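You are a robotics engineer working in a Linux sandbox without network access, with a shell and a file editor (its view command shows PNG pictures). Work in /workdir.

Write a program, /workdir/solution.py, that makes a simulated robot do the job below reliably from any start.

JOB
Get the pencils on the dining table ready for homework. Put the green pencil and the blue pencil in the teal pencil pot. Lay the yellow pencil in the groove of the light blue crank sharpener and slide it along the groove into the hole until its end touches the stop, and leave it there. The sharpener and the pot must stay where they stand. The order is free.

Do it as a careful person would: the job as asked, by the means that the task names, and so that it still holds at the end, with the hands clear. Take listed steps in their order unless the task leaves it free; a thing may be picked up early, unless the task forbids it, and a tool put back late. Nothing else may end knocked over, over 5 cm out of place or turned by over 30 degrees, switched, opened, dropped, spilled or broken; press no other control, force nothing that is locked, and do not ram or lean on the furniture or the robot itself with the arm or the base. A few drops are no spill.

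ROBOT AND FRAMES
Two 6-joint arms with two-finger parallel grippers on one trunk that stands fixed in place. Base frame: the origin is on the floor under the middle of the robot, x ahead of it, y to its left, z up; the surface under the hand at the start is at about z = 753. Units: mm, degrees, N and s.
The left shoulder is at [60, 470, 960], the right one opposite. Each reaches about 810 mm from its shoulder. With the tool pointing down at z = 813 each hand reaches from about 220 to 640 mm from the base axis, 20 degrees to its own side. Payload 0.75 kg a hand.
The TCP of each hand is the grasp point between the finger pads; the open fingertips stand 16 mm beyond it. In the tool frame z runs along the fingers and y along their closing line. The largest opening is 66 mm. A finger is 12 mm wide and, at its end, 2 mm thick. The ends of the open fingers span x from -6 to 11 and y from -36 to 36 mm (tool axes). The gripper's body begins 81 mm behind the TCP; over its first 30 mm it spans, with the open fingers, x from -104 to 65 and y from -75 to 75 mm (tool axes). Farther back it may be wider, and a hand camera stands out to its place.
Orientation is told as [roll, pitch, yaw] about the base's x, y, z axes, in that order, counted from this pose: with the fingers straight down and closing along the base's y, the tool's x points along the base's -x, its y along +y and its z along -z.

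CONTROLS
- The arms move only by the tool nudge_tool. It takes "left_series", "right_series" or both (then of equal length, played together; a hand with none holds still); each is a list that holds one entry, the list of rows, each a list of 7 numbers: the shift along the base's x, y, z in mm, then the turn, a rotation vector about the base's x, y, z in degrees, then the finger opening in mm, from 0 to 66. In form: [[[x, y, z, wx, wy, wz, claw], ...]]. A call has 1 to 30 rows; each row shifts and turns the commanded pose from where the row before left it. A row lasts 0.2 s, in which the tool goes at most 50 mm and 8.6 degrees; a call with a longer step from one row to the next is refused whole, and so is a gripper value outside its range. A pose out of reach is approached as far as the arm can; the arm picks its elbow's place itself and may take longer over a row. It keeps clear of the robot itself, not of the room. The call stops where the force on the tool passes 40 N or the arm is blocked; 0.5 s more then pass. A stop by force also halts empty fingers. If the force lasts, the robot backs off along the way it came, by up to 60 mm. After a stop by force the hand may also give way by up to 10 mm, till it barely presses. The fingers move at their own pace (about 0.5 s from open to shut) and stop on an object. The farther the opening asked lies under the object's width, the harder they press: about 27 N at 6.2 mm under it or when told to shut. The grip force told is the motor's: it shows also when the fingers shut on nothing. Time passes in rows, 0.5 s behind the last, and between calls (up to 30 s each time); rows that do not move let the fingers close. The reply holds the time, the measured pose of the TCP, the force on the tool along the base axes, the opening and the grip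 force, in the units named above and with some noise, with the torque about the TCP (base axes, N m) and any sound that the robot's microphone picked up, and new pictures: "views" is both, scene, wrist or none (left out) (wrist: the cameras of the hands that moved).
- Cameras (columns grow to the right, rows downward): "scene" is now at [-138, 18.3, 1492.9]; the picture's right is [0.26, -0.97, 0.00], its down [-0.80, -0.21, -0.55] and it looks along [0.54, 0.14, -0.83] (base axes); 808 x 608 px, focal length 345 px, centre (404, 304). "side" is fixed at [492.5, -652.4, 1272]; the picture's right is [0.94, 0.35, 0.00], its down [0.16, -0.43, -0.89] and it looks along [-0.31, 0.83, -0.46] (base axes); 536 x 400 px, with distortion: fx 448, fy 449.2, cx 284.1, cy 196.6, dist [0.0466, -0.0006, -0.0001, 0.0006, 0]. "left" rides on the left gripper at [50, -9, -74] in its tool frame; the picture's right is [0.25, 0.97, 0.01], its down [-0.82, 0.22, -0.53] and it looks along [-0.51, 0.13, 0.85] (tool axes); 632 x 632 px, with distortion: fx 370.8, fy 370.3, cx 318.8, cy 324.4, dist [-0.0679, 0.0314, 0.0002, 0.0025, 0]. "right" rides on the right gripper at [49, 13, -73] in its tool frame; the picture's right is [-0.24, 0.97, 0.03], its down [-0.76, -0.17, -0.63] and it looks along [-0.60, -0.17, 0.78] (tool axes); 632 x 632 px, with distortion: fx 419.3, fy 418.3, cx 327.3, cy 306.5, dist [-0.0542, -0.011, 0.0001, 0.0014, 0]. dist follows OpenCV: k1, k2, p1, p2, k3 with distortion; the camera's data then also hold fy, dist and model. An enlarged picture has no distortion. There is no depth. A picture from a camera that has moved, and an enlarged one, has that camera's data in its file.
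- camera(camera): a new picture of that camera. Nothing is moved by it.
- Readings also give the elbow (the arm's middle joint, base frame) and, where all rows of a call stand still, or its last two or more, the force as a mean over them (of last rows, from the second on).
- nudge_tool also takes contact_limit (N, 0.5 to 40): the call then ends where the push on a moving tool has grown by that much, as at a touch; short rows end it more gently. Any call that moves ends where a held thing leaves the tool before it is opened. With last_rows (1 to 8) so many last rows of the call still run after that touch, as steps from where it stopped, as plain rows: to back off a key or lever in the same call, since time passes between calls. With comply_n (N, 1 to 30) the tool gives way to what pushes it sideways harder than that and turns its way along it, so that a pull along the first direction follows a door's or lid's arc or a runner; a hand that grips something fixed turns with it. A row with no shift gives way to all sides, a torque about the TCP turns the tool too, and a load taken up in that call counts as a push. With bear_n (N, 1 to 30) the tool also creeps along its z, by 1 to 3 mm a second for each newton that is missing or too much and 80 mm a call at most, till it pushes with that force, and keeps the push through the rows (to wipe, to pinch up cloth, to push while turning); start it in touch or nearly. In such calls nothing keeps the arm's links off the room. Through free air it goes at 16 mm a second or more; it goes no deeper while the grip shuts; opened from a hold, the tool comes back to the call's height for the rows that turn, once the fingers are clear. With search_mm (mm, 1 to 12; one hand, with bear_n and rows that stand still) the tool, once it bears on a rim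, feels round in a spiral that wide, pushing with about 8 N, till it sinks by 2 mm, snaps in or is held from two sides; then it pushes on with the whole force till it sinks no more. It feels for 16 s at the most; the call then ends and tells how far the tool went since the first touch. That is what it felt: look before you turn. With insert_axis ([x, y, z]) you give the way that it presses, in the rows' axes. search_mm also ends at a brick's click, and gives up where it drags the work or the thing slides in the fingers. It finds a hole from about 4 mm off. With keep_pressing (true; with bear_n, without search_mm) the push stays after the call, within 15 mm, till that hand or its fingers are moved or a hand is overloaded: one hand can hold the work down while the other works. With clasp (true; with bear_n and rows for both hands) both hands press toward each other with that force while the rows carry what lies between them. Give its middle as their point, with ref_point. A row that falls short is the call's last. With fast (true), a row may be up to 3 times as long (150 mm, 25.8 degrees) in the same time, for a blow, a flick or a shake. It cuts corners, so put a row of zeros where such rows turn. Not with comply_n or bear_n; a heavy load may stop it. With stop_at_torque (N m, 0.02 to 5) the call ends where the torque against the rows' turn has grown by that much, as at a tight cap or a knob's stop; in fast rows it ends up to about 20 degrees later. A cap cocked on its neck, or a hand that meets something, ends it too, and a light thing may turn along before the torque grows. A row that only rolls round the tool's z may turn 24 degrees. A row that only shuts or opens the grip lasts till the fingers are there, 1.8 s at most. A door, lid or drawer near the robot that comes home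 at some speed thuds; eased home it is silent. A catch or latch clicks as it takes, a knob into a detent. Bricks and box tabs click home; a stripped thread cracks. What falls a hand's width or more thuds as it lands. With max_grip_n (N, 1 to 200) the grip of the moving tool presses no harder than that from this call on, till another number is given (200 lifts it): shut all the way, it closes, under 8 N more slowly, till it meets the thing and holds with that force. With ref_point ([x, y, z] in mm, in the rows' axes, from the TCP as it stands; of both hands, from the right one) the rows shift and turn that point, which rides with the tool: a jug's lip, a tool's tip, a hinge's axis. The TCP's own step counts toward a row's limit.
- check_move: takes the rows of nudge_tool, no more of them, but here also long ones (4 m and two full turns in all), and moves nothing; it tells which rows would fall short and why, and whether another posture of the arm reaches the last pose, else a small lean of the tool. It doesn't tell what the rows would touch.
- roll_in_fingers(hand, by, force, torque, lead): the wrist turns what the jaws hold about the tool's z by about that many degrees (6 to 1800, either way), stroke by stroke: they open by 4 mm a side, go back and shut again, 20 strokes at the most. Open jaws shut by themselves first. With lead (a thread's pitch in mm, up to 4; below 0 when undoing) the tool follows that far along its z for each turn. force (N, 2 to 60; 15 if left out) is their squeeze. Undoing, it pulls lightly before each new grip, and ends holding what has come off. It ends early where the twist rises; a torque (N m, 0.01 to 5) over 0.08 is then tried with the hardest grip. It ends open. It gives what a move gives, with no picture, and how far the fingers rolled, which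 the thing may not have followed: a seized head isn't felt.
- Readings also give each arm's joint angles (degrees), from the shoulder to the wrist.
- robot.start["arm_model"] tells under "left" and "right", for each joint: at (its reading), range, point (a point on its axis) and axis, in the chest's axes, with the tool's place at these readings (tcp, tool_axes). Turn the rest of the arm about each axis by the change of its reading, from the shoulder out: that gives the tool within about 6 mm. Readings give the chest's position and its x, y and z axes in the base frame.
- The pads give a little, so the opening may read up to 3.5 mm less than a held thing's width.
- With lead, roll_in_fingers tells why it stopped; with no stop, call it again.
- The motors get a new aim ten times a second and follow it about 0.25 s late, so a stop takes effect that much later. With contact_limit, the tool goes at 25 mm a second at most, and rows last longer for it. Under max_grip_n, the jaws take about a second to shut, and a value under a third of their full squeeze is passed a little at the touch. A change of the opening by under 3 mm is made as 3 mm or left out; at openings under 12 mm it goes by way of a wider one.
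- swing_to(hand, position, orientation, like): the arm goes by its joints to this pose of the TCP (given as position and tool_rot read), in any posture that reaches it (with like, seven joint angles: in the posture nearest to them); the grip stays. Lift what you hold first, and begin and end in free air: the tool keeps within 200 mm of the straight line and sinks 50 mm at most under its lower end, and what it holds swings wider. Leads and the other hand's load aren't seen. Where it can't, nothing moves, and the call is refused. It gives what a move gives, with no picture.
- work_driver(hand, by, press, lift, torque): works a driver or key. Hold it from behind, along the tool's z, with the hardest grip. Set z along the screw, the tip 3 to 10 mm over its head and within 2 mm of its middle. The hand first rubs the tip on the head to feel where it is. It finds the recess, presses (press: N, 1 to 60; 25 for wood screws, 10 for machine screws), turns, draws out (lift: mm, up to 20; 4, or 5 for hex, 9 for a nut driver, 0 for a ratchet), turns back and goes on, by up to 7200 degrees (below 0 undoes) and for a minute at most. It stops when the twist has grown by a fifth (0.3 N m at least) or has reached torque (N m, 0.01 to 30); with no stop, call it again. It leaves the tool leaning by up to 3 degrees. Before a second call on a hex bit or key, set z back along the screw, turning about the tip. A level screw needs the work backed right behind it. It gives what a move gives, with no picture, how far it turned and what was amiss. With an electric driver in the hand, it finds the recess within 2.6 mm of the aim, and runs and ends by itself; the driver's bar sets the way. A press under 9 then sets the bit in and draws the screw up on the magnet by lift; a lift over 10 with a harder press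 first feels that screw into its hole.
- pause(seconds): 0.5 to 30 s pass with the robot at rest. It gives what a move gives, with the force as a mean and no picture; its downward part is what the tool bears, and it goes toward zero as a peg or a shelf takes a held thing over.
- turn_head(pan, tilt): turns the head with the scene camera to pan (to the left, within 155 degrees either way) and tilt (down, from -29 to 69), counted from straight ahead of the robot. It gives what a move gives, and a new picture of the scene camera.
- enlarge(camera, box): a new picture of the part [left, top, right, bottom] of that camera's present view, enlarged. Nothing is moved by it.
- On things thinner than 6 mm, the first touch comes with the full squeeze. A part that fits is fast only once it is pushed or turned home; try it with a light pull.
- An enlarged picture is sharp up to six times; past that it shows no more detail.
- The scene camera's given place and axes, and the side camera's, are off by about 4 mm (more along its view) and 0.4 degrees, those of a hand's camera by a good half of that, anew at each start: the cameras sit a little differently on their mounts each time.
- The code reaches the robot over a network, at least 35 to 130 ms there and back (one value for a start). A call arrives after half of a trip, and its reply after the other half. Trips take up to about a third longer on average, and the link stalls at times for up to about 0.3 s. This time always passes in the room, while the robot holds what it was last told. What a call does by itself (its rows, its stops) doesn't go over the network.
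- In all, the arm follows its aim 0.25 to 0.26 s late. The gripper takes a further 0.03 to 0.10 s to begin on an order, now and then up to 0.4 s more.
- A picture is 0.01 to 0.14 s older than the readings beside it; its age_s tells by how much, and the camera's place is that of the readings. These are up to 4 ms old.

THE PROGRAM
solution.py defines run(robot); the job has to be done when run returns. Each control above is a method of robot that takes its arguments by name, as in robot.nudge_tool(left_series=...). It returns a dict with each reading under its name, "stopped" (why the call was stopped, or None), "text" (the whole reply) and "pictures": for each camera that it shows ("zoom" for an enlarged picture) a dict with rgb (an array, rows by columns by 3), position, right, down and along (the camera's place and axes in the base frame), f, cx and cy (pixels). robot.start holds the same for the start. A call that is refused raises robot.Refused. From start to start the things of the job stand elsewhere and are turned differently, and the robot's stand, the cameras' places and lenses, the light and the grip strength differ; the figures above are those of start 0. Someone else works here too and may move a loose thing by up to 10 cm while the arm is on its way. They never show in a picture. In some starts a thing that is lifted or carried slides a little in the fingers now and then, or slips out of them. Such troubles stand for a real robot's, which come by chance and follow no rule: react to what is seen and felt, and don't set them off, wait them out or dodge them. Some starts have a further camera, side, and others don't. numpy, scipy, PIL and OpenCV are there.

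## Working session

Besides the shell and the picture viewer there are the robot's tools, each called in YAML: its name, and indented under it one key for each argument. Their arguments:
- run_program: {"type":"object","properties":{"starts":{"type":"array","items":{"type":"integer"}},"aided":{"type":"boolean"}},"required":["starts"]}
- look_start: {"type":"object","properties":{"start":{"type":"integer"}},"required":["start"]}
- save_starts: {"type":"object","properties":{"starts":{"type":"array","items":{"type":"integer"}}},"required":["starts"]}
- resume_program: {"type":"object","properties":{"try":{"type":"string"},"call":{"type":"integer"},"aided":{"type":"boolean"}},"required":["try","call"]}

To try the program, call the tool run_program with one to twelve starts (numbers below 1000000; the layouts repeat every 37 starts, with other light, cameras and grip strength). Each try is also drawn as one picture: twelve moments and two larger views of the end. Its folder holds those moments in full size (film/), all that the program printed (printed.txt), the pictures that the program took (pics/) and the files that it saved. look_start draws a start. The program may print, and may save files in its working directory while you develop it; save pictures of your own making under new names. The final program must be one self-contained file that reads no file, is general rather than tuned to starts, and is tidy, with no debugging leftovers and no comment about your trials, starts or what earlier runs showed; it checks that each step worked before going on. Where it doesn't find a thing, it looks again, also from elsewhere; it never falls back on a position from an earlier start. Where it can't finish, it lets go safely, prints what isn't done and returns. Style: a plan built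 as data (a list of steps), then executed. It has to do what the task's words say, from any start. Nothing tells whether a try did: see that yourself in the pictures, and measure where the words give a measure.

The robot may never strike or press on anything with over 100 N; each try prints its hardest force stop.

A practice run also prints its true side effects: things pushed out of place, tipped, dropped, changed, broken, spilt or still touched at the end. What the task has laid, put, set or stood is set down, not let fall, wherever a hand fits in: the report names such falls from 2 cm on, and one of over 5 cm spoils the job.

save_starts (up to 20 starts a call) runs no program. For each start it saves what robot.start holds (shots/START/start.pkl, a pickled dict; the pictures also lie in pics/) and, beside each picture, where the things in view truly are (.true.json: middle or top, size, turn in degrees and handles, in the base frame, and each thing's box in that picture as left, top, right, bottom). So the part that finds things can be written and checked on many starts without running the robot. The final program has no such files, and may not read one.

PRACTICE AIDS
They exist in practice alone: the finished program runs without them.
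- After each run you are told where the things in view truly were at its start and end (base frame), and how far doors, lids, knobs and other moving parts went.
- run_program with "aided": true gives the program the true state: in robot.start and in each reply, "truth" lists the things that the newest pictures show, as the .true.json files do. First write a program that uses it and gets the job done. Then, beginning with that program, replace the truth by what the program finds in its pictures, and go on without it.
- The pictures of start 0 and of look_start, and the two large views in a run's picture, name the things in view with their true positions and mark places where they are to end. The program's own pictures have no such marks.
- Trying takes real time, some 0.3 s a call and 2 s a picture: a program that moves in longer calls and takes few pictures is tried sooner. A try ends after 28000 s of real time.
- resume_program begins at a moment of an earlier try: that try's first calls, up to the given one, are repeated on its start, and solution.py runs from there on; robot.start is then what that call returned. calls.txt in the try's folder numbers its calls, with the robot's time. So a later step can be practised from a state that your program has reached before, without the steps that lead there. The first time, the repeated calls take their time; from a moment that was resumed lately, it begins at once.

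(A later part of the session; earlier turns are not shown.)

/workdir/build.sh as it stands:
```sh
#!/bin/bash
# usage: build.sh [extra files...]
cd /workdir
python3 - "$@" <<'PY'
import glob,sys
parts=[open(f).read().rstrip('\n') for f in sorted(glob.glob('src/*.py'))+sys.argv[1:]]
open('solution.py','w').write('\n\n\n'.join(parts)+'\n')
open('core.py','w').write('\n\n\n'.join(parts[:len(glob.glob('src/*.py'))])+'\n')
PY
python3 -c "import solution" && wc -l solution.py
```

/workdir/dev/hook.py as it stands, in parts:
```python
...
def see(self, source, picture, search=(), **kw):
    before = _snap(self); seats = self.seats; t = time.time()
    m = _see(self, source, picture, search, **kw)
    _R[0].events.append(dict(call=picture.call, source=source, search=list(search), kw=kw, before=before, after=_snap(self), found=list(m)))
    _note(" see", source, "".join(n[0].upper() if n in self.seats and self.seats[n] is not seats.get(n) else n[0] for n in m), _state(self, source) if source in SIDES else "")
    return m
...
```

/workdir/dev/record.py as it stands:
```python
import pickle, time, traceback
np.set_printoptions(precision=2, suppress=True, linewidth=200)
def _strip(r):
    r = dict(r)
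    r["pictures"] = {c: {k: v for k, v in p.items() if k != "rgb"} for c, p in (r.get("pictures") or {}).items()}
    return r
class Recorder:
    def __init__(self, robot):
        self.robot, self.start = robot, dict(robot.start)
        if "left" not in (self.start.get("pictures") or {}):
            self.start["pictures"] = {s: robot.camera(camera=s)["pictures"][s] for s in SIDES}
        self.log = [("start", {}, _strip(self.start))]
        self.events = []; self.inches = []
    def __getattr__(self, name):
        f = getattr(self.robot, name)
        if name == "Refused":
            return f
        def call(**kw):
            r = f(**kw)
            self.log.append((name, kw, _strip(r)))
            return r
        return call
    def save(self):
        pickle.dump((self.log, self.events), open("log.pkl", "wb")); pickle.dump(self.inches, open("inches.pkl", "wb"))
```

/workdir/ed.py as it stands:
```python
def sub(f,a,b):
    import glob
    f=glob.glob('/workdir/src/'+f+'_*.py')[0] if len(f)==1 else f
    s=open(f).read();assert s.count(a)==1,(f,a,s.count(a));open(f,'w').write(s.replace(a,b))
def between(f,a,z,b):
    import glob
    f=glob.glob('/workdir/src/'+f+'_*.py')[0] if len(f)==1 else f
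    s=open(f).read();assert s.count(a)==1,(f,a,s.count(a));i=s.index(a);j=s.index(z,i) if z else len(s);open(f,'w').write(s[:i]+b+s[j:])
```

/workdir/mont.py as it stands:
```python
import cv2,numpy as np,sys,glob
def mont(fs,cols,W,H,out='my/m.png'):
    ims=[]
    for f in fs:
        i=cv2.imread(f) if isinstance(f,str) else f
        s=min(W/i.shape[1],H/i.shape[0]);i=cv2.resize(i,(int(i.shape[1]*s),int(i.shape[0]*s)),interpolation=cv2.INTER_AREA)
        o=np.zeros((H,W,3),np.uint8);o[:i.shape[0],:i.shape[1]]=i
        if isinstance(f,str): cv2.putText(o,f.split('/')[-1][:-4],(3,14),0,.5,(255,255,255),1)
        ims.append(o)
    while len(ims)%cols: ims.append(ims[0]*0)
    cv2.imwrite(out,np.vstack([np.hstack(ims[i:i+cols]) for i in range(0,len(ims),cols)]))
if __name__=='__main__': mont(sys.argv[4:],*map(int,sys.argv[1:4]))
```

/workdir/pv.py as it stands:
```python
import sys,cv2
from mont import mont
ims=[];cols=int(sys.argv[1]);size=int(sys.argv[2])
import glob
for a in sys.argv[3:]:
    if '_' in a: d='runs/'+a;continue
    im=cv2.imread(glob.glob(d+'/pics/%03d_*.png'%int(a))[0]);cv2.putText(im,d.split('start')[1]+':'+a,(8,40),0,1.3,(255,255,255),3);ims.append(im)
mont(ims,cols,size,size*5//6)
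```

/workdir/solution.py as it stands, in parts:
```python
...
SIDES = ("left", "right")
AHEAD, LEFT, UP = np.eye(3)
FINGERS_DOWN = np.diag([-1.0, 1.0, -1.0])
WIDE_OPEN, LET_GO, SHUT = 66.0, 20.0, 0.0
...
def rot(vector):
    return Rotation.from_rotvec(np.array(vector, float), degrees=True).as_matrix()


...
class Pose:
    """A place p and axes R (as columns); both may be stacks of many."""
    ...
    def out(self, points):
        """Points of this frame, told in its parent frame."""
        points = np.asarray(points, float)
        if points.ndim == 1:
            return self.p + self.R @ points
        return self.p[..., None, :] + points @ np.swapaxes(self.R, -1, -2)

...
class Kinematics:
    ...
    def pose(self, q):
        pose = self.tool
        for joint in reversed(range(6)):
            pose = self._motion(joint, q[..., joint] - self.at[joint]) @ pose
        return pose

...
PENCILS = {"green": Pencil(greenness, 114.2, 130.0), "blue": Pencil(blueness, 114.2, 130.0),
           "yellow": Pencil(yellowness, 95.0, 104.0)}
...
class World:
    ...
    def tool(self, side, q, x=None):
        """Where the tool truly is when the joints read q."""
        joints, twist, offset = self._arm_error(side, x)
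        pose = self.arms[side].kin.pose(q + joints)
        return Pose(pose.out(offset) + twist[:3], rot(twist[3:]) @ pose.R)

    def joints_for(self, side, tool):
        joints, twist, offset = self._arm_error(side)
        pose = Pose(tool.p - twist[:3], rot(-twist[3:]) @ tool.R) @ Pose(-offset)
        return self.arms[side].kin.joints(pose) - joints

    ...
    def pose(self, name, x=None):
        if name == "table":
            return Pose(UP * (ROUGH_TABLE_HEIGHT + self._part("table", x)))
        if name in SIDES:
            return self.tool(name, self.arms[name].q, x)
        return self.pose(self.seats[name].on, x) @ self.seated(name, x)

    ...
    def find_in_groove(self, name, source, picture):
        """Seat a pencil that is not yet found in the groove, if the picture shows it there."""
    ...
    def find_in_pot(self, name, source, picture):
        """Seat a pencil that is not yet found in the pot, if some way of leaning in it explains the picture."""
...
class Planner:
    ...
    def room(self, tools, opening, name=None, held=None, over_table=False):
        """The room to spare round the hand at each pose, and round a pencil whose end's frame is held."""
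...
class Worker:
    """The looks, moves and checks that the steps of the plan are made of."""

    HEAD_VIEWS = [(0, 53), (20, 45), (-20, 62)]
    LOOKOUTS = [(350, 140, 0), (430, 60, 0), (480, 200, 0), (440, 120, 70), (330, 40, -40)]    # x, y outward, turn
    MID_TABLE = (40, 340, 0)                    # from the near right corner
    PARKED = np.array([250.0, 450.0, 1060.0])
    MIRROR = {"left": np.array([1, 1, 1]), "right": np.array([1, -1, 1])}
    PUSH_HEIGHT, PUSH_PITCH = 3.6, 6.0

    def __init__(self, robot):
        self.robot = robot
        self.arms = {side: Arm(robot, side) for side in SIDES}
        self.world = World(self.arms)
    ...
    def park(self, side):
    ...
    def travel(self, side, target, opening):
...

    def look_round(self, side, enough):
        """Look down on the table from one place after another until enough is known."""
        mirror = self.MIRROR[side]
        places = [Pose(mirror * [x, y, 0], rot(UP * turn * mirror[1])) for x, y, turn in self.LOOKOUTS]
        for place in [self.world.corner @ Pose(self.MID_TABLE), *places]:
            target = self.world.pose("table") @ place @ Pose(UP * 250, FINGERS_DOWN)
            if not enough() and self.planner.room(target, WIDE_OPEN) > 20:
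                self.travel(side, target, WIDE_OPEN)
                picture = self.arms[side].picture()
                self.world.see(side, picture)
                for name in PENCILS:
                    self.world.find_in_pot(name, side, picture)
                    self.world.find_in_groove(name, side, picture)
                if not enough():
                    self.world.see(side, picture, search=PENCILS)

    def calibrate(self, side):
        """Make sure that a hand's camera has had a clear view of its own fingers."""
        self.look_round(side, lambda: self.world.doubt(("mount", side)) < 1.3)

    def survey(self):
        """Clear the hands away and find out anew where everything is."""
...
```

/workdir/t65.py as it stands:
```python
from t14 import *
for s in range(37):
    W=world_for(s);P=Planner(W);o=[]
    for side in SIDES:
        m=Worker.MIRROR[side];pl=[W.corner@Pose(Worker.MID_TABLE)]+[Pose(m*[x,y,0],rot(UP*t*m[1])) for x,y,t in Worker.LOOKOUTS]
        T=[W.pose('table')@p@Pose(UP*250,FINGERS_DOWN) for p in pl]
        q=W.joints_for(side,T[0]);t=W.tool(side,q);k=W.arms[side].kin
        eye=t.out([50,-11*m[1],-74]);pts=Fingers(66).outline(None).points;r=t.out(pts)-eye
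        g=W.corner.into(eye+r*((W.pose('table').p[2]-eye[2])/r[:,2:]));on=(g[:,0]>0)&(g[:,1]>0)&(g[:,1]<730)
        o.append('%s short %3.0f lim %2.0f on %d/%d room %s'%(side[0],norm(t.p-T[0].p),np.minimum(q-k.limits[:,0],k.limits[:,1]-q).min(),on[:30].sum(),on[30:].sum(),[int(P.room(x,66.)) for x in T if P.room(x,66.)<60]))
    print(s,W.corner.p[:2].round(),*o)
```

```bash
cd /workdir && python3 - <<'E'
from ed import *
between('g','    def look_round(','    def calibrate(','''    def look_round(self, side, enough):
        """Look down on the table from one place after another, its middle first, until enough is known."""
        world, mirror = self.world, self.MIRROR[side]
        middle = world.corner.out(self.MID_TABLE) * mirror
        for x, y, turn in [(*middle[:2], -20), *self.LOOKOUTS]:
            wanted = world.pose("table") @ Pose(mirror * [x, y, 250], rot(UP * turn * mirror[1]) @ FINGERS_DOWN)
            in_reach = world.tool(side, world.joints_for(side, wanted))
            if enough() or self.planner.room(in_reach, WIDE_OPEN) < 20:
                continue
            self.travel(side, in_reach, WIDE_OPEN)
            picture = self.arms[side].picture()
            world.see(side, picture)
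            for name in PENCILS:
                world.find_in_pot(name, side, picture)
                world.find_in_groove(name, side, picture)
            if not enough():
                world.see(side, picture, search=PENCILS)

''')
sub('g','MID_TABLE = (40, 340, 0)                    # from','MID_TABLE = np.array([40.0, 340.0, 0.0])        # from')
sub('t65.py','W.corner@Pose(Worker.MID_TABLE)','Pose(W.corner.out(Worker.MID_TABLE),rot(UP*-20*m[1]))')
sub('t65.py',"[int(P.room(x,66.)) for x in T if P.room(x,66.)<60]","int(P.room(t,66.))")
E
./build.sh; python3 t65.py | awk '{print $1,$(NF-11),$(NF-9),$(NF-4),$(NF-2),$NF}' | tr '\n' ';'; awk 'length>120' solution.py | wc -l
cat > dev/round.py <<'E'
def _runround(robot):
    w = Worker(robot); w.survey()
    for side in SIDES:
        w.look_round(side, lambda: False); w.park(side)
        print(side, w.world.x[w.world.slots["mount", side]][:3].round(1), [l.split()[3] for l in _T if " see " + side in l][::2])
_run = _runround
E
./build.sh dev/record.py dev/hook.py dev/round.py
```

```text
1807 solution.py
0 30/30 175 24 30/30 159;1 30/30 183 25 30/30 177;2 30/30 174 24 30/30 166;3 30/30 147 24 30/30 152;4 30/30 166 25 30/30 161;5 30/30 192 24 30/30 173;6 30/30 183 25 30/30 164;7 30/30 180 25 30/30 175;8 30/30 177 25 30/30 169;9 30/30 183 24 28/30 175;10 30/30 184 24 30/30 193;11 30/30 179 24 29/30 159;12 30/30 150 24 30/30 141;13 30/30 180 25 29/30 160;14 30/30 181 25 30/30 177;15 30/30 180 24 27/30 159;16 30/30 156 25 30/30 148;17 30/30 157 25 30/30 147;18 30/30 151 25 27/30 138;19 30/30 181 23 30/30 184;20 30/30 165 24 28/30 182;21 30/30 179 24 30/30 165;22 30/30 186 23 30/30 176;23 30/30 147 24 30/30 145;24 30/30 154 25 30/30 148;25 30/30 180 24 30/30 164;26 30/30 180 25 29/30 159;27 30/30 172 25 30/30 159;28 30/30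 180 24 30/30 171;29 30/30 157 25 30/30 145;30 30/30 181 23 24/30 172;31 30/30 181 24 30/30 179;32 30/30 153 25 30/30 151;33 30/30 180 23 17/30 174;34 30/30 180 25 30/30 161;35 30/30 148 25 30/30 140;36 30/30 182 25 30/30 165;0
1904 solution.py
```

run_program:
  starts: [2003,70,18,67]
  aided: true

```text
start 2003: the program ran to its end; ended at 73 s after 37 calls; force stops 0; side effects: none; picture: runs/037_start2003/film.png
truly, at the start (base frame, mm): coloured pencil middle [442.0, -235.0, 758.0], turned -104.0 degrees; pencil pot middle [533.0, -146.0, 802.0], turned -90.0 degrees; coloured pencil middle [339.0, -213.0, 758.0], turned 90.0 degrees; pencil middle [400.0, 10.0, 758.0], turned -115.0 degrees; sharpener bore top [525.0, 42.0, 804.0], turned -106.0 degrees; crank pencil sharpener middle [546.0, 36.0, 804.0], turned -106.0 degrees; sharpener crank middle [648.0, 7.0, 795.0], turned to -0.0 degrees (shut 0.0, open 360.0)
truly, at the end (base frame, mm): coloured pencil middle [442.0, -235.0, 758.0], turned -104.0 degrees; pencil pot middle [533.0, -146.0, 802.0], turned -90.0 degrees; coloured pencil middle [339.0, -213.0, 758.0], turned 90.0 degrees; pencil middle [400.0, 10.0, 758.0], turned -115.0 degrees; sharpener bore top [525.0, 42.0, 804.0], turned -106.0 degrees
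truly, parts that move: sharpener crank turns from 0 (shut) to 360 (open) degrees: -0 at the start, -0 to -0 on the way, -0 at the end
left [-0.4 -0.8  3.6] ['l', 'lspby', 'lsy', 'lspy', 'ls', 'lsy', 'lspgy']
right [ 4.7  0.5 -1.4] ['tipz', 'rspgby', 'rspgby', 'rspgby', 'rspg', 'rpgb', 'rspgby']

start 70: the program ran to its end; ended at 73 s after 37 calls; force stops 0; side effects: none; picture: runs/037_start70/film.png
truly, at the start (base frame, mm): coloured pencil middle [504.0, -60.0, 763.0], turned 155.0 degrees; pencil pot middle [565.0, 110.0, 807.0], turned -88.0 degrees; coloured pencil middle [463.0, 69.0, 763.0], turned 88.0 degrees; pencil middle [443.0, 212.0, 763.0], turned -51.0 degrees; sharpener bore top [503.0, 306.0, 809.0], turned -74.0 degrees; crank pencil sharpener middle [523.0, 311.0, 809.0], turned -74.0 degrees; sharpener crank middle [625.0, 340.0, 800.0], turned to -0.0 degrees (shut 0.0, open 360.0)
truly, at the end (base frame, mm): coloured pencil middle [504.0, -60.0, 763.0], turned 155.0 degrees; pencil pot middle [565.0, 110.0, 807.0], turned -88.0 degrees; coloured pencil middle [463.0, 69.0, 763.0], turned 88.0 degrees; pencil middle [443.0, 212.0, 763.0], turned -51.0 degrees; sharpener bore top [503.0, 306.0, 809.0], turned -74.0 degrees; crank pencil sharpener middle [523.0, 311.0, 809.0], turned -74.0 degrees
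truly, parts that move: sharpener crank turns from 0 (shut) to 360 (open) degrees: -0 at the start, -0 to -0 on the way, -0 at the end
left [-0.6  0.3  0.5] ['l', 'lspy', 'lspby', 'lspgby', 'lspby', 'lspby', 'lgby']
right [ 1.2  0.5 -1. ] ['r', 'rspgby', 'gb', 'gb', 'g', 'g', 'rspgb']

start 18: the program ran to its end; ended at 69 s after 35 calls; force stops 0; side effects: none; picture: runs/037_start18/film.png
truly, at the start (base frame, mm): coloured pencil middle [346.0, -85.0, 745.0], turned 97.0 degrees; pencil pot middle [444.0, -39.0, 789.0], turned -170.0 degrees; coloured pencil middle [319.0, 83.0, 745.0], turned 73.0 degrees; pencil middle [420.0, 133.0, 745.0], turned 93.0 degrees; sharpener bore top [389.0, 264.0, 791.0], turned -98.0 degrees; crank pencil sharpener middle [411.0, 261.0, 791.0], turned -98.0 degrees; sharpener crank middle [515.0, 247.0, 782.0], turned to -0.0 degrees (shut 0.0, open 360.0)
truly, at the end (base frame, mm): coloured pencil middle [346.0, -85.0, 745.0], turned 97.0 degrees; pencil pot middle [444.0, -39.0, 789.0], turned -170.0 degrees; coloured pencil middle [319.0, 83.0, 745.0], turned 73.0 degrees; pencil middle [420.0, 133.0, 745.0], turned 93.0 degrees; sharpener bore top [389.0, 264.0, 791.0], turned -98.0 degrees; crank pencil sharpener middle [411.0, 261.0, 791.0], turned -98.0 degrees; sharpener crank middle [515.0, 247.0, 782.0], turned to -0.0 degrees (shut 0.0, open 360.0)
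truly, parts that move: sharpener crank turns from 0 (shut) to 360 (open) degrees: -0 at the start, -0 to -0 on the way, -0 at the end
left [-3.2 -4.1 -0.1] ['l', 'lspgby', 'lspgby', 'lspby', 'lsy', 'lsby', 'lspgby']
right [0.3 0.2 1. ] ['tipz', 'rspgby', 'pg', 'pgy', 'pg', 'rspgby']

start 67: the program ran to its end; ended at 69 s after 35 calls; force stops 0; side effects: none; picture: runs/037_start67/film.png
truly, at the start (base frame, mm): coloured pencil middle [445.0, -6.0, 764.0], turned -2.0 degrees; pencil pot middle [502.0, 51.0, 808.0], turned -88.0 degrees; coloured pencil middle [343.0, 131.0, 764.0], turned 64.0 degrees; pencil middle [442.0, 177.0, 764.0], turned -23.0 degrees; sharpener bore top [474.0, 268.0, 810.0], turned -96.0 degrees; crank pencil sharpener middle [495.0, 265.0, 810.0], turned -96.0 degrees
truly, at the end (base frame, mm): coloured pencil middle [445.0, -6.0, 764.0], turned -2.0 degrees; pencil pot middle [502.0, 51.0, 808.0], turned -88.0 degrees; coloured pencil middle [343.0, 131.0, 764.0], turned 64.0 degrees; pencil middle [442.0, 177.0, 764.0], turned -23.0 degrees; sharpener bore top [474.0, 268.0, 810.0], turned -96.0 degrees; crank pencil sharpener middle [495.0, 265.0, 810.0], turned -96.0 degrees
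truly, parts that move: sharpener crank turns from 0 (shut) to 360 (open) degrees: -0 at the start, -0 to -0 on the way, -0 at the end
left [-0.3  0.3  0.9] ['l', 'lspby', 'lspgby', 'lspgby', 'lspy', 'lspby', 'lspgby']
right [-0.   0.1  2.5] ['r', 'rspgby', 'g', 'pg', 'tipz', 'rspgby']
```

```bash
cd /workdir && ./build.sh && cp solution.py my/solution_038.py && cp -r src my/src_038 && tail -5 solution.py
```

```text
1807 solution.py


def run(robot):
    left_over = execute(Worker(robot), build_plan())
    print("Not done: " + "; ".join(step.words for step in left_over) if left_over else "All done.")
```

run_program:
  starts: [2003,148,151,154,157,160,163,166,169,172,178,181]

```text
start 2003: the program ran to its end; ended at 394 s after 248 calls; force stops 0; side effects: none; picture: runs/038_start2003/film.png
truly, at the start (base frame, mm): coloured pencil middle [442.0, -235.0, 758.0], turned -104.0 degrees; pencil pot middle [533.0, -146.0, 802.0], turned -90.0 degrees; coloured pencil middle [339.0, -213.0, 758.0], turned 90.0 degrees; pencil middle [400.0, 10.0, 758.0], turned -115.0 degrees; sharpener bore top [525.0, 42.0, 804.0], turned -106.0 degrees; crank pencil sharpener middle [546.0, 36.0, 804.0], turned -106.0 degrees; sharpener crank middle [648.0, 7.0, 795.0], turned to -0.0 degrees (shut 0.0, open 360.0)
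truly, at the end (base frame, mm): coloured pencil middle [545.0, -144.0, 818.0], turned -13.0 degrees; pencil pot middle [533.0, -146.0, 802.0], turned -90.0 degrees; coloured pencil middle [525.0, -133.0, 819.0], turned 78.0 degrees; pencil middle [524.0, 40.0, 808.0], turned -16.0 degrees; sharpener bore top [526.0, 42.0, 804.0], turned -106.0 degrees
truly, parts that move: sharpener crank turns from 0 (shut) to 360 (open) degrees: -0 at the start, -0 to -0 on the way, 0 at the end
put the blue pencil in the pot
  the blue pencil is not where it was
put the green pencil in the pot
put the blue pencil in the pot
  the right arm was stopped: stopped in row 6 (right hand): the held thing left the tool; the commanded pose is now the measured one
lay the yellow pencil in the groove
slide the yellow pencil to the stop
put the blue pencil in the pot
  the blue pencil has no place in reach
put the blue pencil in the pot
All done.

start 148: the program ran to its end; ended at 301 s after 173 calls; force stops 0; side effects: none; picture: runs/038_start148/film.png
truly, at the start (base frame, mm): coloured pencil middle [411.0, -106.0, 756.0], turned 126.0 degrees; pencil pot middle [402.0, 11.0, 800.0], turned -25.0 degrees; coloured pencil middle [336.0, -84.0, 756.0], turned -106.0 degrees; pencil middle [415.0, 116.0, 756.0], turned -53.0 degrees; sharpener bore top [422.0, 210.0, 803.0], turned -101.0 degrees; crank pencil sharpener middle [443.0, 206.0, 803.0], turned -101.0 degrees; sharpener crank middle [546.0, 186.0, 793.0], turned to -0.0 degrees (shut 0.0, open 360.0)
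truly, at the end (base frame, mm): coloured pencil middle [389.0, 21.0, 819.0], turned 100.0 degrees; pencil pot middle [402.0, 11.0, 800.0], turned -25.0 degrees; coloured pencil middle [395.0, 27.0, 819.0], turned 99.0 degrees; pencil middle [420.0, 210.0, 806.0], turned -11.0 degrees; sharpener bore top [422.0, 210.0, 803.0], turned -101.0 degrees; crank pencil sharpener middle [444.0, 206.0, 803.0], turned -101.0 degrees
truly, parts that move: sharpener crank turns from 0 (shut) to 360 (open) degrees: -0 at the start, -0 to -0 on the way, 0 at the end
put the blue pencil in the pot
lay the yellow pencil in the groove
slide the yellow pencil to the stop
put the green pencil in the pot
  the green pencil is not where it was
put the green pencil in the pot
All done.

start 151: the program ran to its end; ended at 344 s after 218 calls; force stops 0; side effects: none; picture: runs/038_start151/film.png
truly, at the start (base frame, mm): coloured pencil middle [407.0, -142.0, 758.0], turned -99.0 degrees; pencil pot middle [357.0, 55.0, 802.0], turned -144.0 degrees; coloured pencil middle [332.0, -21.0, 758.0], turned -160.0 degrees; pencil middle [290.0, 195.0, 758.0], turned -90.0 degrees; sharpener bore top [404.0, 198.0, 804.0], turned -89.0 degrees; crank pencil sharpener middle [426.0, 199.0, 804.0], turned -89.0 degrees; sharpener crank middle [531.0, 202.0, 795.0], turned to -0.0 degrees (shut 0.0, open 360.0)
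truly, at the end (base frame, mm): coloured pencil middle [368.0, 60.0, 818.0], turned -167.0 degrees; pencil pot middle [356.0, 55.0, 802.0], turned -144.0 degrees; coloured pencil middle [344.0, 63.0, 819.0], turned 106.0 degrees; pencil middle [403.0, 197.0, 808.0], turned 1.0 degrees; sharpener bore top [405.0, 198.0, 804.0], turned -89.0 degrees; crank pencil sharpener middle [427.0, 199.0, 804.0], turned -89.0 degrees
truly, parts that move: sharpener crank turns from 0 (shut) to 360 (open) degrees: -0 at the start, -0 to -0 on the way, 0 at the end
put the green pencil in the pot
put the blue pencil in the pot
lay the yellow pencil in the groove
slide the yellow pencil to the stop
  the yellow pencil is not in line with the hole
lay the yellow pencil in the groove
slide the yellow pencil to the stop
All done.

start 154: the program ran to its end; ended at 232 s after 149 calls; force stops 0; side effects: none; picture: runs/038_start154/film.png
truly, at the start (base frame, mm): coloured pencil middle [435.0, -163.0, 745.0], turned -120.0 degrees; pencil pot middle [484.0, -38.0, 789.0], turned 121.0 degrees; coloured pencil middle [356.0, 8.0, 745.0], turned -27.0 degrees; pencil middle [425.0, 92.0, 745.0], turned -2.0 degrees; sharpener bore top [457.0, 190.0, 792.0], turned -102.0 degrees; crank pencil sharpener middle [478.0, 185.0, 792.0], turned -102.0 degrees
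truly, at the end (base frame, mm): coloured pencil middle [501.0, -32.0, 808.0], turned -5.0 degrees; pencil pot middle [485.0, -38.0, 789.0], turned 121.0 degrees; coloured pencil middle [479.0, -52.0, 807.0], turned 105.0 degrees; pencil middle [456.0, 188.0, 795.0], turned -12.0 degrees; sharpener bore top [458.0, 190.0, 792.0], turned -102.0 degrees
truly, parts that move: sharpener crank turns from 0 (shut) to 360 (open) degrees: -0 at the start, -0 to -0 on the way, -0 at the end
put the green pencil in the pot
put the blue pencil in the pot
lay the yellow pencil in the groove
slide the yellow pencil to the stop
All done.

start 157: the program ran to its end; ended at 336 s after 223 calls; force stops 0; side effects: none; picture: runs/038_start157/film.png
truly, at the start (base frame, mm): coloured pencil middle [357.0, -93.0, 757.0], turned -93.0 degrees; pencil pot middle [506.0, -14.0, 801.0], turned -170.0 degrees; coloured pencil middle [421.0, -52.0, 757.0], turned -68.0 degrees; pencil middle [465.0, 90.0, 757.0], turned 38.0 degrees; sharpener bore top [475.0, 215.0, 804.0], turned -101.0 degrees; crank pencil sharpener middle [496.0, 211.0, 804.0], turned -101.0 degrees
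truly, at the end (base frame, mm): coloured pencil middle [519.0, -7.0, 818.0], turned 0.0 degrees; pencil pot middle [506.0, -14.0, 801.0], turned -170.0 degrees; coloured pencil middle [521.0, -23.0, 819.0], turned 5.0 degrees; pencil middle [474.0, 216.0, 807.0], turned -11.0 degrees; sharpener bore top [476.0, 215.0, 804.0], turned -101.0 degrees
truly, parts that move: sharpener crank turns from 0 (shut) to 360 (open) degrees: 0 at the start, 0 to 0 on the way, -0 at the end
put the green pencil in the pot
  the fingers missed the green pencil
put the blue pencil in the pot
put the green pencil in the pot
lay the yellow pencil in the groove
  the sharpener is not where it was
lay the yellow pencil in the groove
slide the yellow pencil to the stop
All done.

start 160: the program ran to its end; ended at 334 s after 200 calls; force stops 0; side effects: none; picture: runs/038_start160/film.png
truly, at the start (base frame, mm): coloured pencil middle [332.0, -191.0, 752.0], turned -64.0 degrees; pencil pot middle [365.0, -71.0, 796.0], turned 96.0 degrees; coloured pencil middle [279.0, 12.0, 752.0], turned -35.0 degrees; pencil middle [390.0, -11.0, 752.0], turned -11.0 degrees; sharpener bore top [430.0, 103.0, 798.0], turned -80.0 degrees; crank pencil sharpener middle [451.0, 106.0, 798.0], turned -80.0 degrees; sharpener crank middle [555.0, 125.0, 788.0], turned to -0.0 degrees (shut 0.0, open 360.0)
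truly, at the end (base frame, mm): coloured pencil middle [374.0, -86.0, 812.0], turned 167.0 degrees; pencil pot middle [365.0, -72.0, 796.0], turned 96.0 degrees; coloured pencil middle [359.0, -81.0, 811.0], turned -108.0 degrees; pencil middle [429.0, 101.0, 802.0], turned 10.0 degrees; sharpener bore top [430.0, 103.0, 798.0], turned -80.0 degrees
truly, parts that move: sharpener crank turns from 0 (shut) to 360 (open) degrees: -0 at the start, -0 to -0 on the way, 0 at the end
put the green pencil in the pot
put the blue pencil in the pot
put the blue pencil in the pot
lay the yellow pencil in the groove
  the yellow pencil is not where it was
lay the yellow pencil in the groove
slide the yellow pencil to the stop
All done.

start 163: the program ran to its end; ended at 227 s after 144 calls; force stops 0; side effects: none; picture: runs/038_start163/film.png
truly, at the start (base frame, mm): coloured pencil middle [397.0, -79.0, 761.0], turned -118.0 degrees; pencil pot middle [464.0, 62.0, 805.0], turned -91.0 degrees; coloured pencil middle [262.0, 46.0, 761.0], turned 92.0 degrees; pencil middle [286.0, 186.0, 761.0], turned 93.0 degrees; sharpener bore top [423.0, 237.0, 807.0], turned -77.0 degrees; crank pencil sharpener middle [444.0, 242.0, 807.0], turned -77.0 degrees; sharpener crank middle [547.0, 265.0, 798.0], turned to -0.0 degrees (shut 0.0, open 360.0)
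truly, at the end (base frame, mm): coloured pencil middle [470.0, 76.0, 822.0], turned 107.0 degrees; pencil pot middle [464.0, 63.0, 805.0], turned -91.0 degrees; coloured pencil middle [477.0, 58.0, 821.0], turned 18.0 degrees; pencil middle [422.0, 238.0, 811.0], turned 13.0 degrees; sharpener bore top [424.0, 237.0, 807.0], turned -77.0 degrees; crank pencil sharpener middle [445.0, 242.0, 807.0], turned -77.0 degrees; sharpener crank middle [548.0, 265.0, 798.0], turned to -0.0 degrees (shut 0.0, open 360.0)
truly, parts that move: sharpener crank turns from 0 (shut) to 360 (open) degrees: -0 at the start, -0 to -0 on the way, -0 at the end
put the green pencil in the pot
put the blue pencil in the pot
lay the yellow pencil in the groove
slide the yellow pencil to the stop
All done.

start 166: the program ran to its end; ended at 252 s after 162 calls; force stops 0; side effects: none; picture: runs/038_start166/film.png
truly, at the start (base frame, mm): coloured pencil middle [346.0, -85.0, 745.0], turned 97.0 degrees; pencil pot middle [444.0, -39.0, 789.0], turned -170.0 degrees; coloured pencil middle [319.0, 83.0, 745.0], turned 73.0 degrees; pencil middle [420.0, 133.0, 745.0], turned 93.0 degrees; sharpener bore top [390.0, 264.0, 791.0], turned -98.0 degrees; crank pencil sharpener middle [411.0, 261.0, 791.0], turned -98.0 degrees; sharpener crank middle [516.0, 246.0, 782.0], turned to -0.0 degrees (shut 0.0, open 360.0)
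truly, at the end (base frame, mm): coloured pencil middle [454.0, -52.0, 805.0], turned 170.0 degrees; pencil pot middle [444.0, -39.0, 789.0], turned -170.0 degrees; coloured pencil middle [441.0, -49.0, 805.0], turned -86.0 degrees; pencil middle [389.0, 264.0, 795.0], turned -8.0 degrees; sharpener bore top [391.0, 263.0, 791.0], turned -98.0 degrees; crank pencil sharpener middle [412.0, 260.0, 791.0], turned -98.0 degrees; sharpener crank middle [517.0, 246.0, 782.0], turned to 0.0 degrees (shut 0.0, open 360.0)
truly, parts that move: sharpener crank turns from 0 (shut) to 360 (open) degrees: -0 at the start, -0 to -0 on the way, 0 at the end
put the blue pencil in the pot
  the left camera does not show the blue pencil
put the green pencil in the pot
put the blue pencil in the pot
lay the yellow pencil in the groove
slide the yellow pencil to the stop
All done.

start 169: the program ran to its end; ended at 245 s after 156 calls; force stops 0; side effects: none; picture: runs/038_start169/film.png
truly, at the start (base frame, mm): coloured pencil middle [375.0, -139.0, 753.0], turned 69.0 degrees; pencil pot middle [476.0, -6.0, 797.0], turned -174.0 degrees; coloured pencil middle [361.0, 45.0, 753.0], turned -38.0 degrees; pencil middle [328.0, 157.0, 753.0], turned -50.0 degrees; sharpener bore top [446.0, 183.0, 799.0], turned -79.0 degrees; crank pencil sharpener middle [468.0, 187.0, 799.0], turned -79.0 degrees; sharpener crank middle [571.0, 207.0, 789.0], turned to -0.0 degrees (shut 0.0, open 360.0)
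truly, at the end (base frame, mm): coloured pencil middle [488.0, -3.0, 812.0], turned 180.0 degrees; pencil pot middle [477.0, -6.0, 797.0], turned -174.0 degrees; coloured pencil middle [483.0, -20.0, 813.0], turned 74.0 degrees; pencil middle [446.0, 181.0, 803.0], turned 11.0 degrees; sharpener bore top [447.0, 183.0, 799.0], turned -79.0 degrees; crank pencil sharpener middle [468.0, 187.0, 799.0], turned -79.0 degrees
truly, parts that move: sharpener crank turns from 0 (shut) to 360 (open) degrees: -0 at the start, -0 to -0 on the way, -0 at the end
put the blue pencil in the pot
put the green pencil in the pot
lay the yellow pencil in the groove
slide the yellow pencil to the stop
All done.

start 172: the program ran to its end; ended at 253 s after 157 calls; force stops 0; side effects: none; picture: runs/038_start172/film.png
truly, at the start (base frame, mm): coloured pencil middle [284.0, -148.0, 751.0], turned -127.0 degrees; pencil pot middle [403.0, -25.0, 795.0], turned -82.0 degrees; coloured pencil middle [267.0, -48.0, 751.0], turned -144.0 degrees; pencil middle [282.0, 53.0, 751.0], turned 57.0 degrees; sharpener bore top [386.0, 165.0, 797.0], turned -78.0 degrees; crank pencil sharpener middle [407.0, 170.0, 797.0], turned -78.0 degrees; sharpener crank middle [510.0, 191.0, 788.0], turned to -0.0 degrees (shut 0.0, open 360.0)
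truly, at the end (base frame, mm): coloured pencil middle [417.0, -35.0, 814.0], turned 4.0 degrees; pencil pot middle [403.0, -25.0, 795.0], turned -82.0 degrees; coloured pencil middle [398.0, -11.0, 813.0], turned -61.0 degrees; pencil middle [385.0, 165.0, 801.0], turned 12.0 degrees; sharpener bore top [387.0, 166.0, 797.0], turned -78.0 degrees; crank pencil sharpener middle [408.0, 170.0, 797.0], turned -78.0 degrees
truly, parts that move: sharpener crank turns from 0 (shut) to 360 (open) degrees: -0 at the start, -0 to -0 on the way, -0 at the end
lay the yellow pencil in the groove
slide the yellow pencil to the stop
put the blue pencil in the pot
put the green pencil in the pot
All done.

start 178: the program ran to its end; ended at 231 s after 149 calls; force stops 0; side effects: none; picture: runs/038_start178/film.png
truly, at the start (base frame, mm): coloured pencil middle [445.0, -6.0, 764.0], turned -2.0 degrees; pencil pot middle [502.0, 51.0, 808.0], turned -88.0 degrees; coloured pencil middle [343.0, 131.0, 764.0], turned 64.0 degrees; pencil middle [442.0, 176.0, 764.0], turned -23.0 degrees; sharpener bore top [474.0, 267.0, 810.0], turned -96.0 degrees; crank pencil sharpener middle [495.0, 265.0, 810.0], turned -96.0 degrees; sharpener crank middle [600.0, 254.0, 800.0], turned to -0.0 degrees (shut 0.0, open 360.0)
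truly, at the end (base frame, mm): coloured pencil middle [514.0, 54.0, 823.0], turned 165.0 degrees; pencil pot middle [502.0, 51.0, 808.0], turned -88.0 degrees; coloured pencil middle [503.0, 35.0, 826.0], turned -89.0 degrees; pencil middle [474.0, 268.0, 814.0], turned -6.0 degrees; sharpener bore top [475.0, 267.0, 810.0], turned -96.0 degrees; crank pencil sharpener middle [497.0, 265.0, 810.0], turned -96.0 degrees
truly, parts that move: sharpener crank turns from 0 (shut) to 360 (open) degrees: -0 at the start, -0 to -0 on the way, -0 at the end
put the blue pencil in the pot
put the green pencil in the pot
lay the yellow pencil in the groove
slide the yellow pencil to the stop
All done.

start 181: the program ran to its end; ended at 238 s after 151 calls; force stops 0; side effects: none; picture: runs/038_start181/film.png
truly, at the start (base frame, mm): coloured pencil middle [504.0, -60.0, 763.0], turned 155.0 degrees; pencil pot middle [565.0, 110.0, 807.0], turned -88.0 degrees; coloured pencil middle [463.0, 69.0, 763.0], turned 88.0 degrees; pencil middle [443.0, 212.0, 763.0], turned -51.0 degrees; sharpener bore top [503.0, 306.0, 809.0], turned -74.0 degrees; crank pencil sharpener middle [523.0, 311.0, 809.0], turned -74.0 degrees; sharpener crank middle [625.0, 340.0, 800.0], turned to -0.0 degrees (shut 0.0, open 360.0)
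truly, at the end (base frame, mm): coloured pencil middle [581.0, 114.0, 825.0], turned -22.0 degrees; pencil pot middle [565.0, 110.0, 807.0], turned -88.0 degrees; coloured pencil middle [573.0, 122.0, 824.0], turned 11.0 degrees; pencil middle [501.0, 308.0, 813.0], turned 16.0 degrees; sharpener bore top [504.0, 306.0, 809.0], turned -74.0 degrees; crank pencil sharpener middle [525.0, 312.0, 809.0], turned -74.0 degrees
truly, parts that move: sharpener crank turns from 0 (shut) to 360 (open) degrees: -0 at the start, -0 to -0 on the way, -0 at the end
put the green pencil in the pot
put the blue pencil in the pot
lay the yellow pencil in the groove
slide the yellow pencil to the stop
All done.
```

```bash
cd /workdir && for s in 151 157 166 2003; do echo $s; ls runs/038_start$s/pics/*.png | sed 's/.*\///; s/.png//; s/_zoom/z/; s/_left/L/; s/_right/R/; s/^0*//' | tail -n +6 | head -$([ $s = 166 ] && echo 14 || echo 105) | tr '\n' ' '; echo; done
```

```text
151
4z 5z 6z 7z 8z 9z 12R 13z 15R 18R 20R 28R 30R 31z 35R 36z 38R 39z 49z 50z 51z 52z 53z 57R 58z 61R 63R 66R 72R 74R 75z 78R 79z 81R 82z 93z 94z 95z 96z 99L 100z 102L 105L 107L 112L 114L 115z 119L 120z 123L 124z 136z 137z 138z 142L 145L 147L 150L 152L 154L 156L 162z 163z 164z 168L 169z 171L 173L 175L 181L 183L 184z 186L 187z 190L 191z 202z 203z 204z 207L 211L 213L 215L 217L 219L 221L 223L 226L 228L 230L 232L 234L 236L 238L 241L 243L 245L 249z 250z 251z 
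157
4z 5z 6z 7z 8z 9z 12R 13z 15R 18R 20R 33z 34z 35z 36z 37z 38z 41R 42z 44R 47R 49R 54R 57R 58z 62R 63z 65R 66z 76z 77z 78z 79z 80z 83R 84z 86R 89R 91R 96R 98R 99z 103R 104z 106R 107z 116z 117z 118z 119z 122L 123z 125L 127L 130L 138L 140L 141z 144L 147z 150L 151z 153L 154z 162z 163z 164z 165z 168L 169z 171L 173L 175L 182L 184L 185z 188L 189z 191L 192z 194L 195z 197L 198z 200L 202z 213z 214z 215z 218L 222L 224L 226L 228L 230L 232L 235L 237L 239L 241L 243L 245L 247L 250L 254z 
166
4z 5z 6z 7z 8z 9z 12L 13z 15L 16L 22z 23z 24z 25z 
2003
4z 5z 6z 7z 8z 9z 12R 14R 16z 19R 24z 25z 26z 27z 28z 29z 32R 33z 35R 38R 40R 45R 48R 49z 52R 53z 55R 56z 67z 68z 69z 70z 71z 74R 75z 77R 80R 82R 89R 96z 97z 98z 99z 100z 103L 104z 106L 109L 111L 116L 118L 119z 123L 124z 127L 128z 130L 131z 133L 134z 145z 146z 147z 148z 152L 155L 157L 160L 162L 164L 166L 169L 171L 173L 175L 177L 179L 182L 184L 186L 188L 193z 194z 195z 196z 198R 199z 201R 204R 206R 210R 212R 214z 217R 218z 221z 225R 226z 228R 229z 231R 232z 242z 243z 244z 
```

```bash
cd /workdir && python3 pv.py 6 320 038_start151 123 138 142 156 164 204 038_start157 13 20 33 140 144 162 038_start166 13 22 038_start2003 96 212 218
```

```text
(no output)
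```

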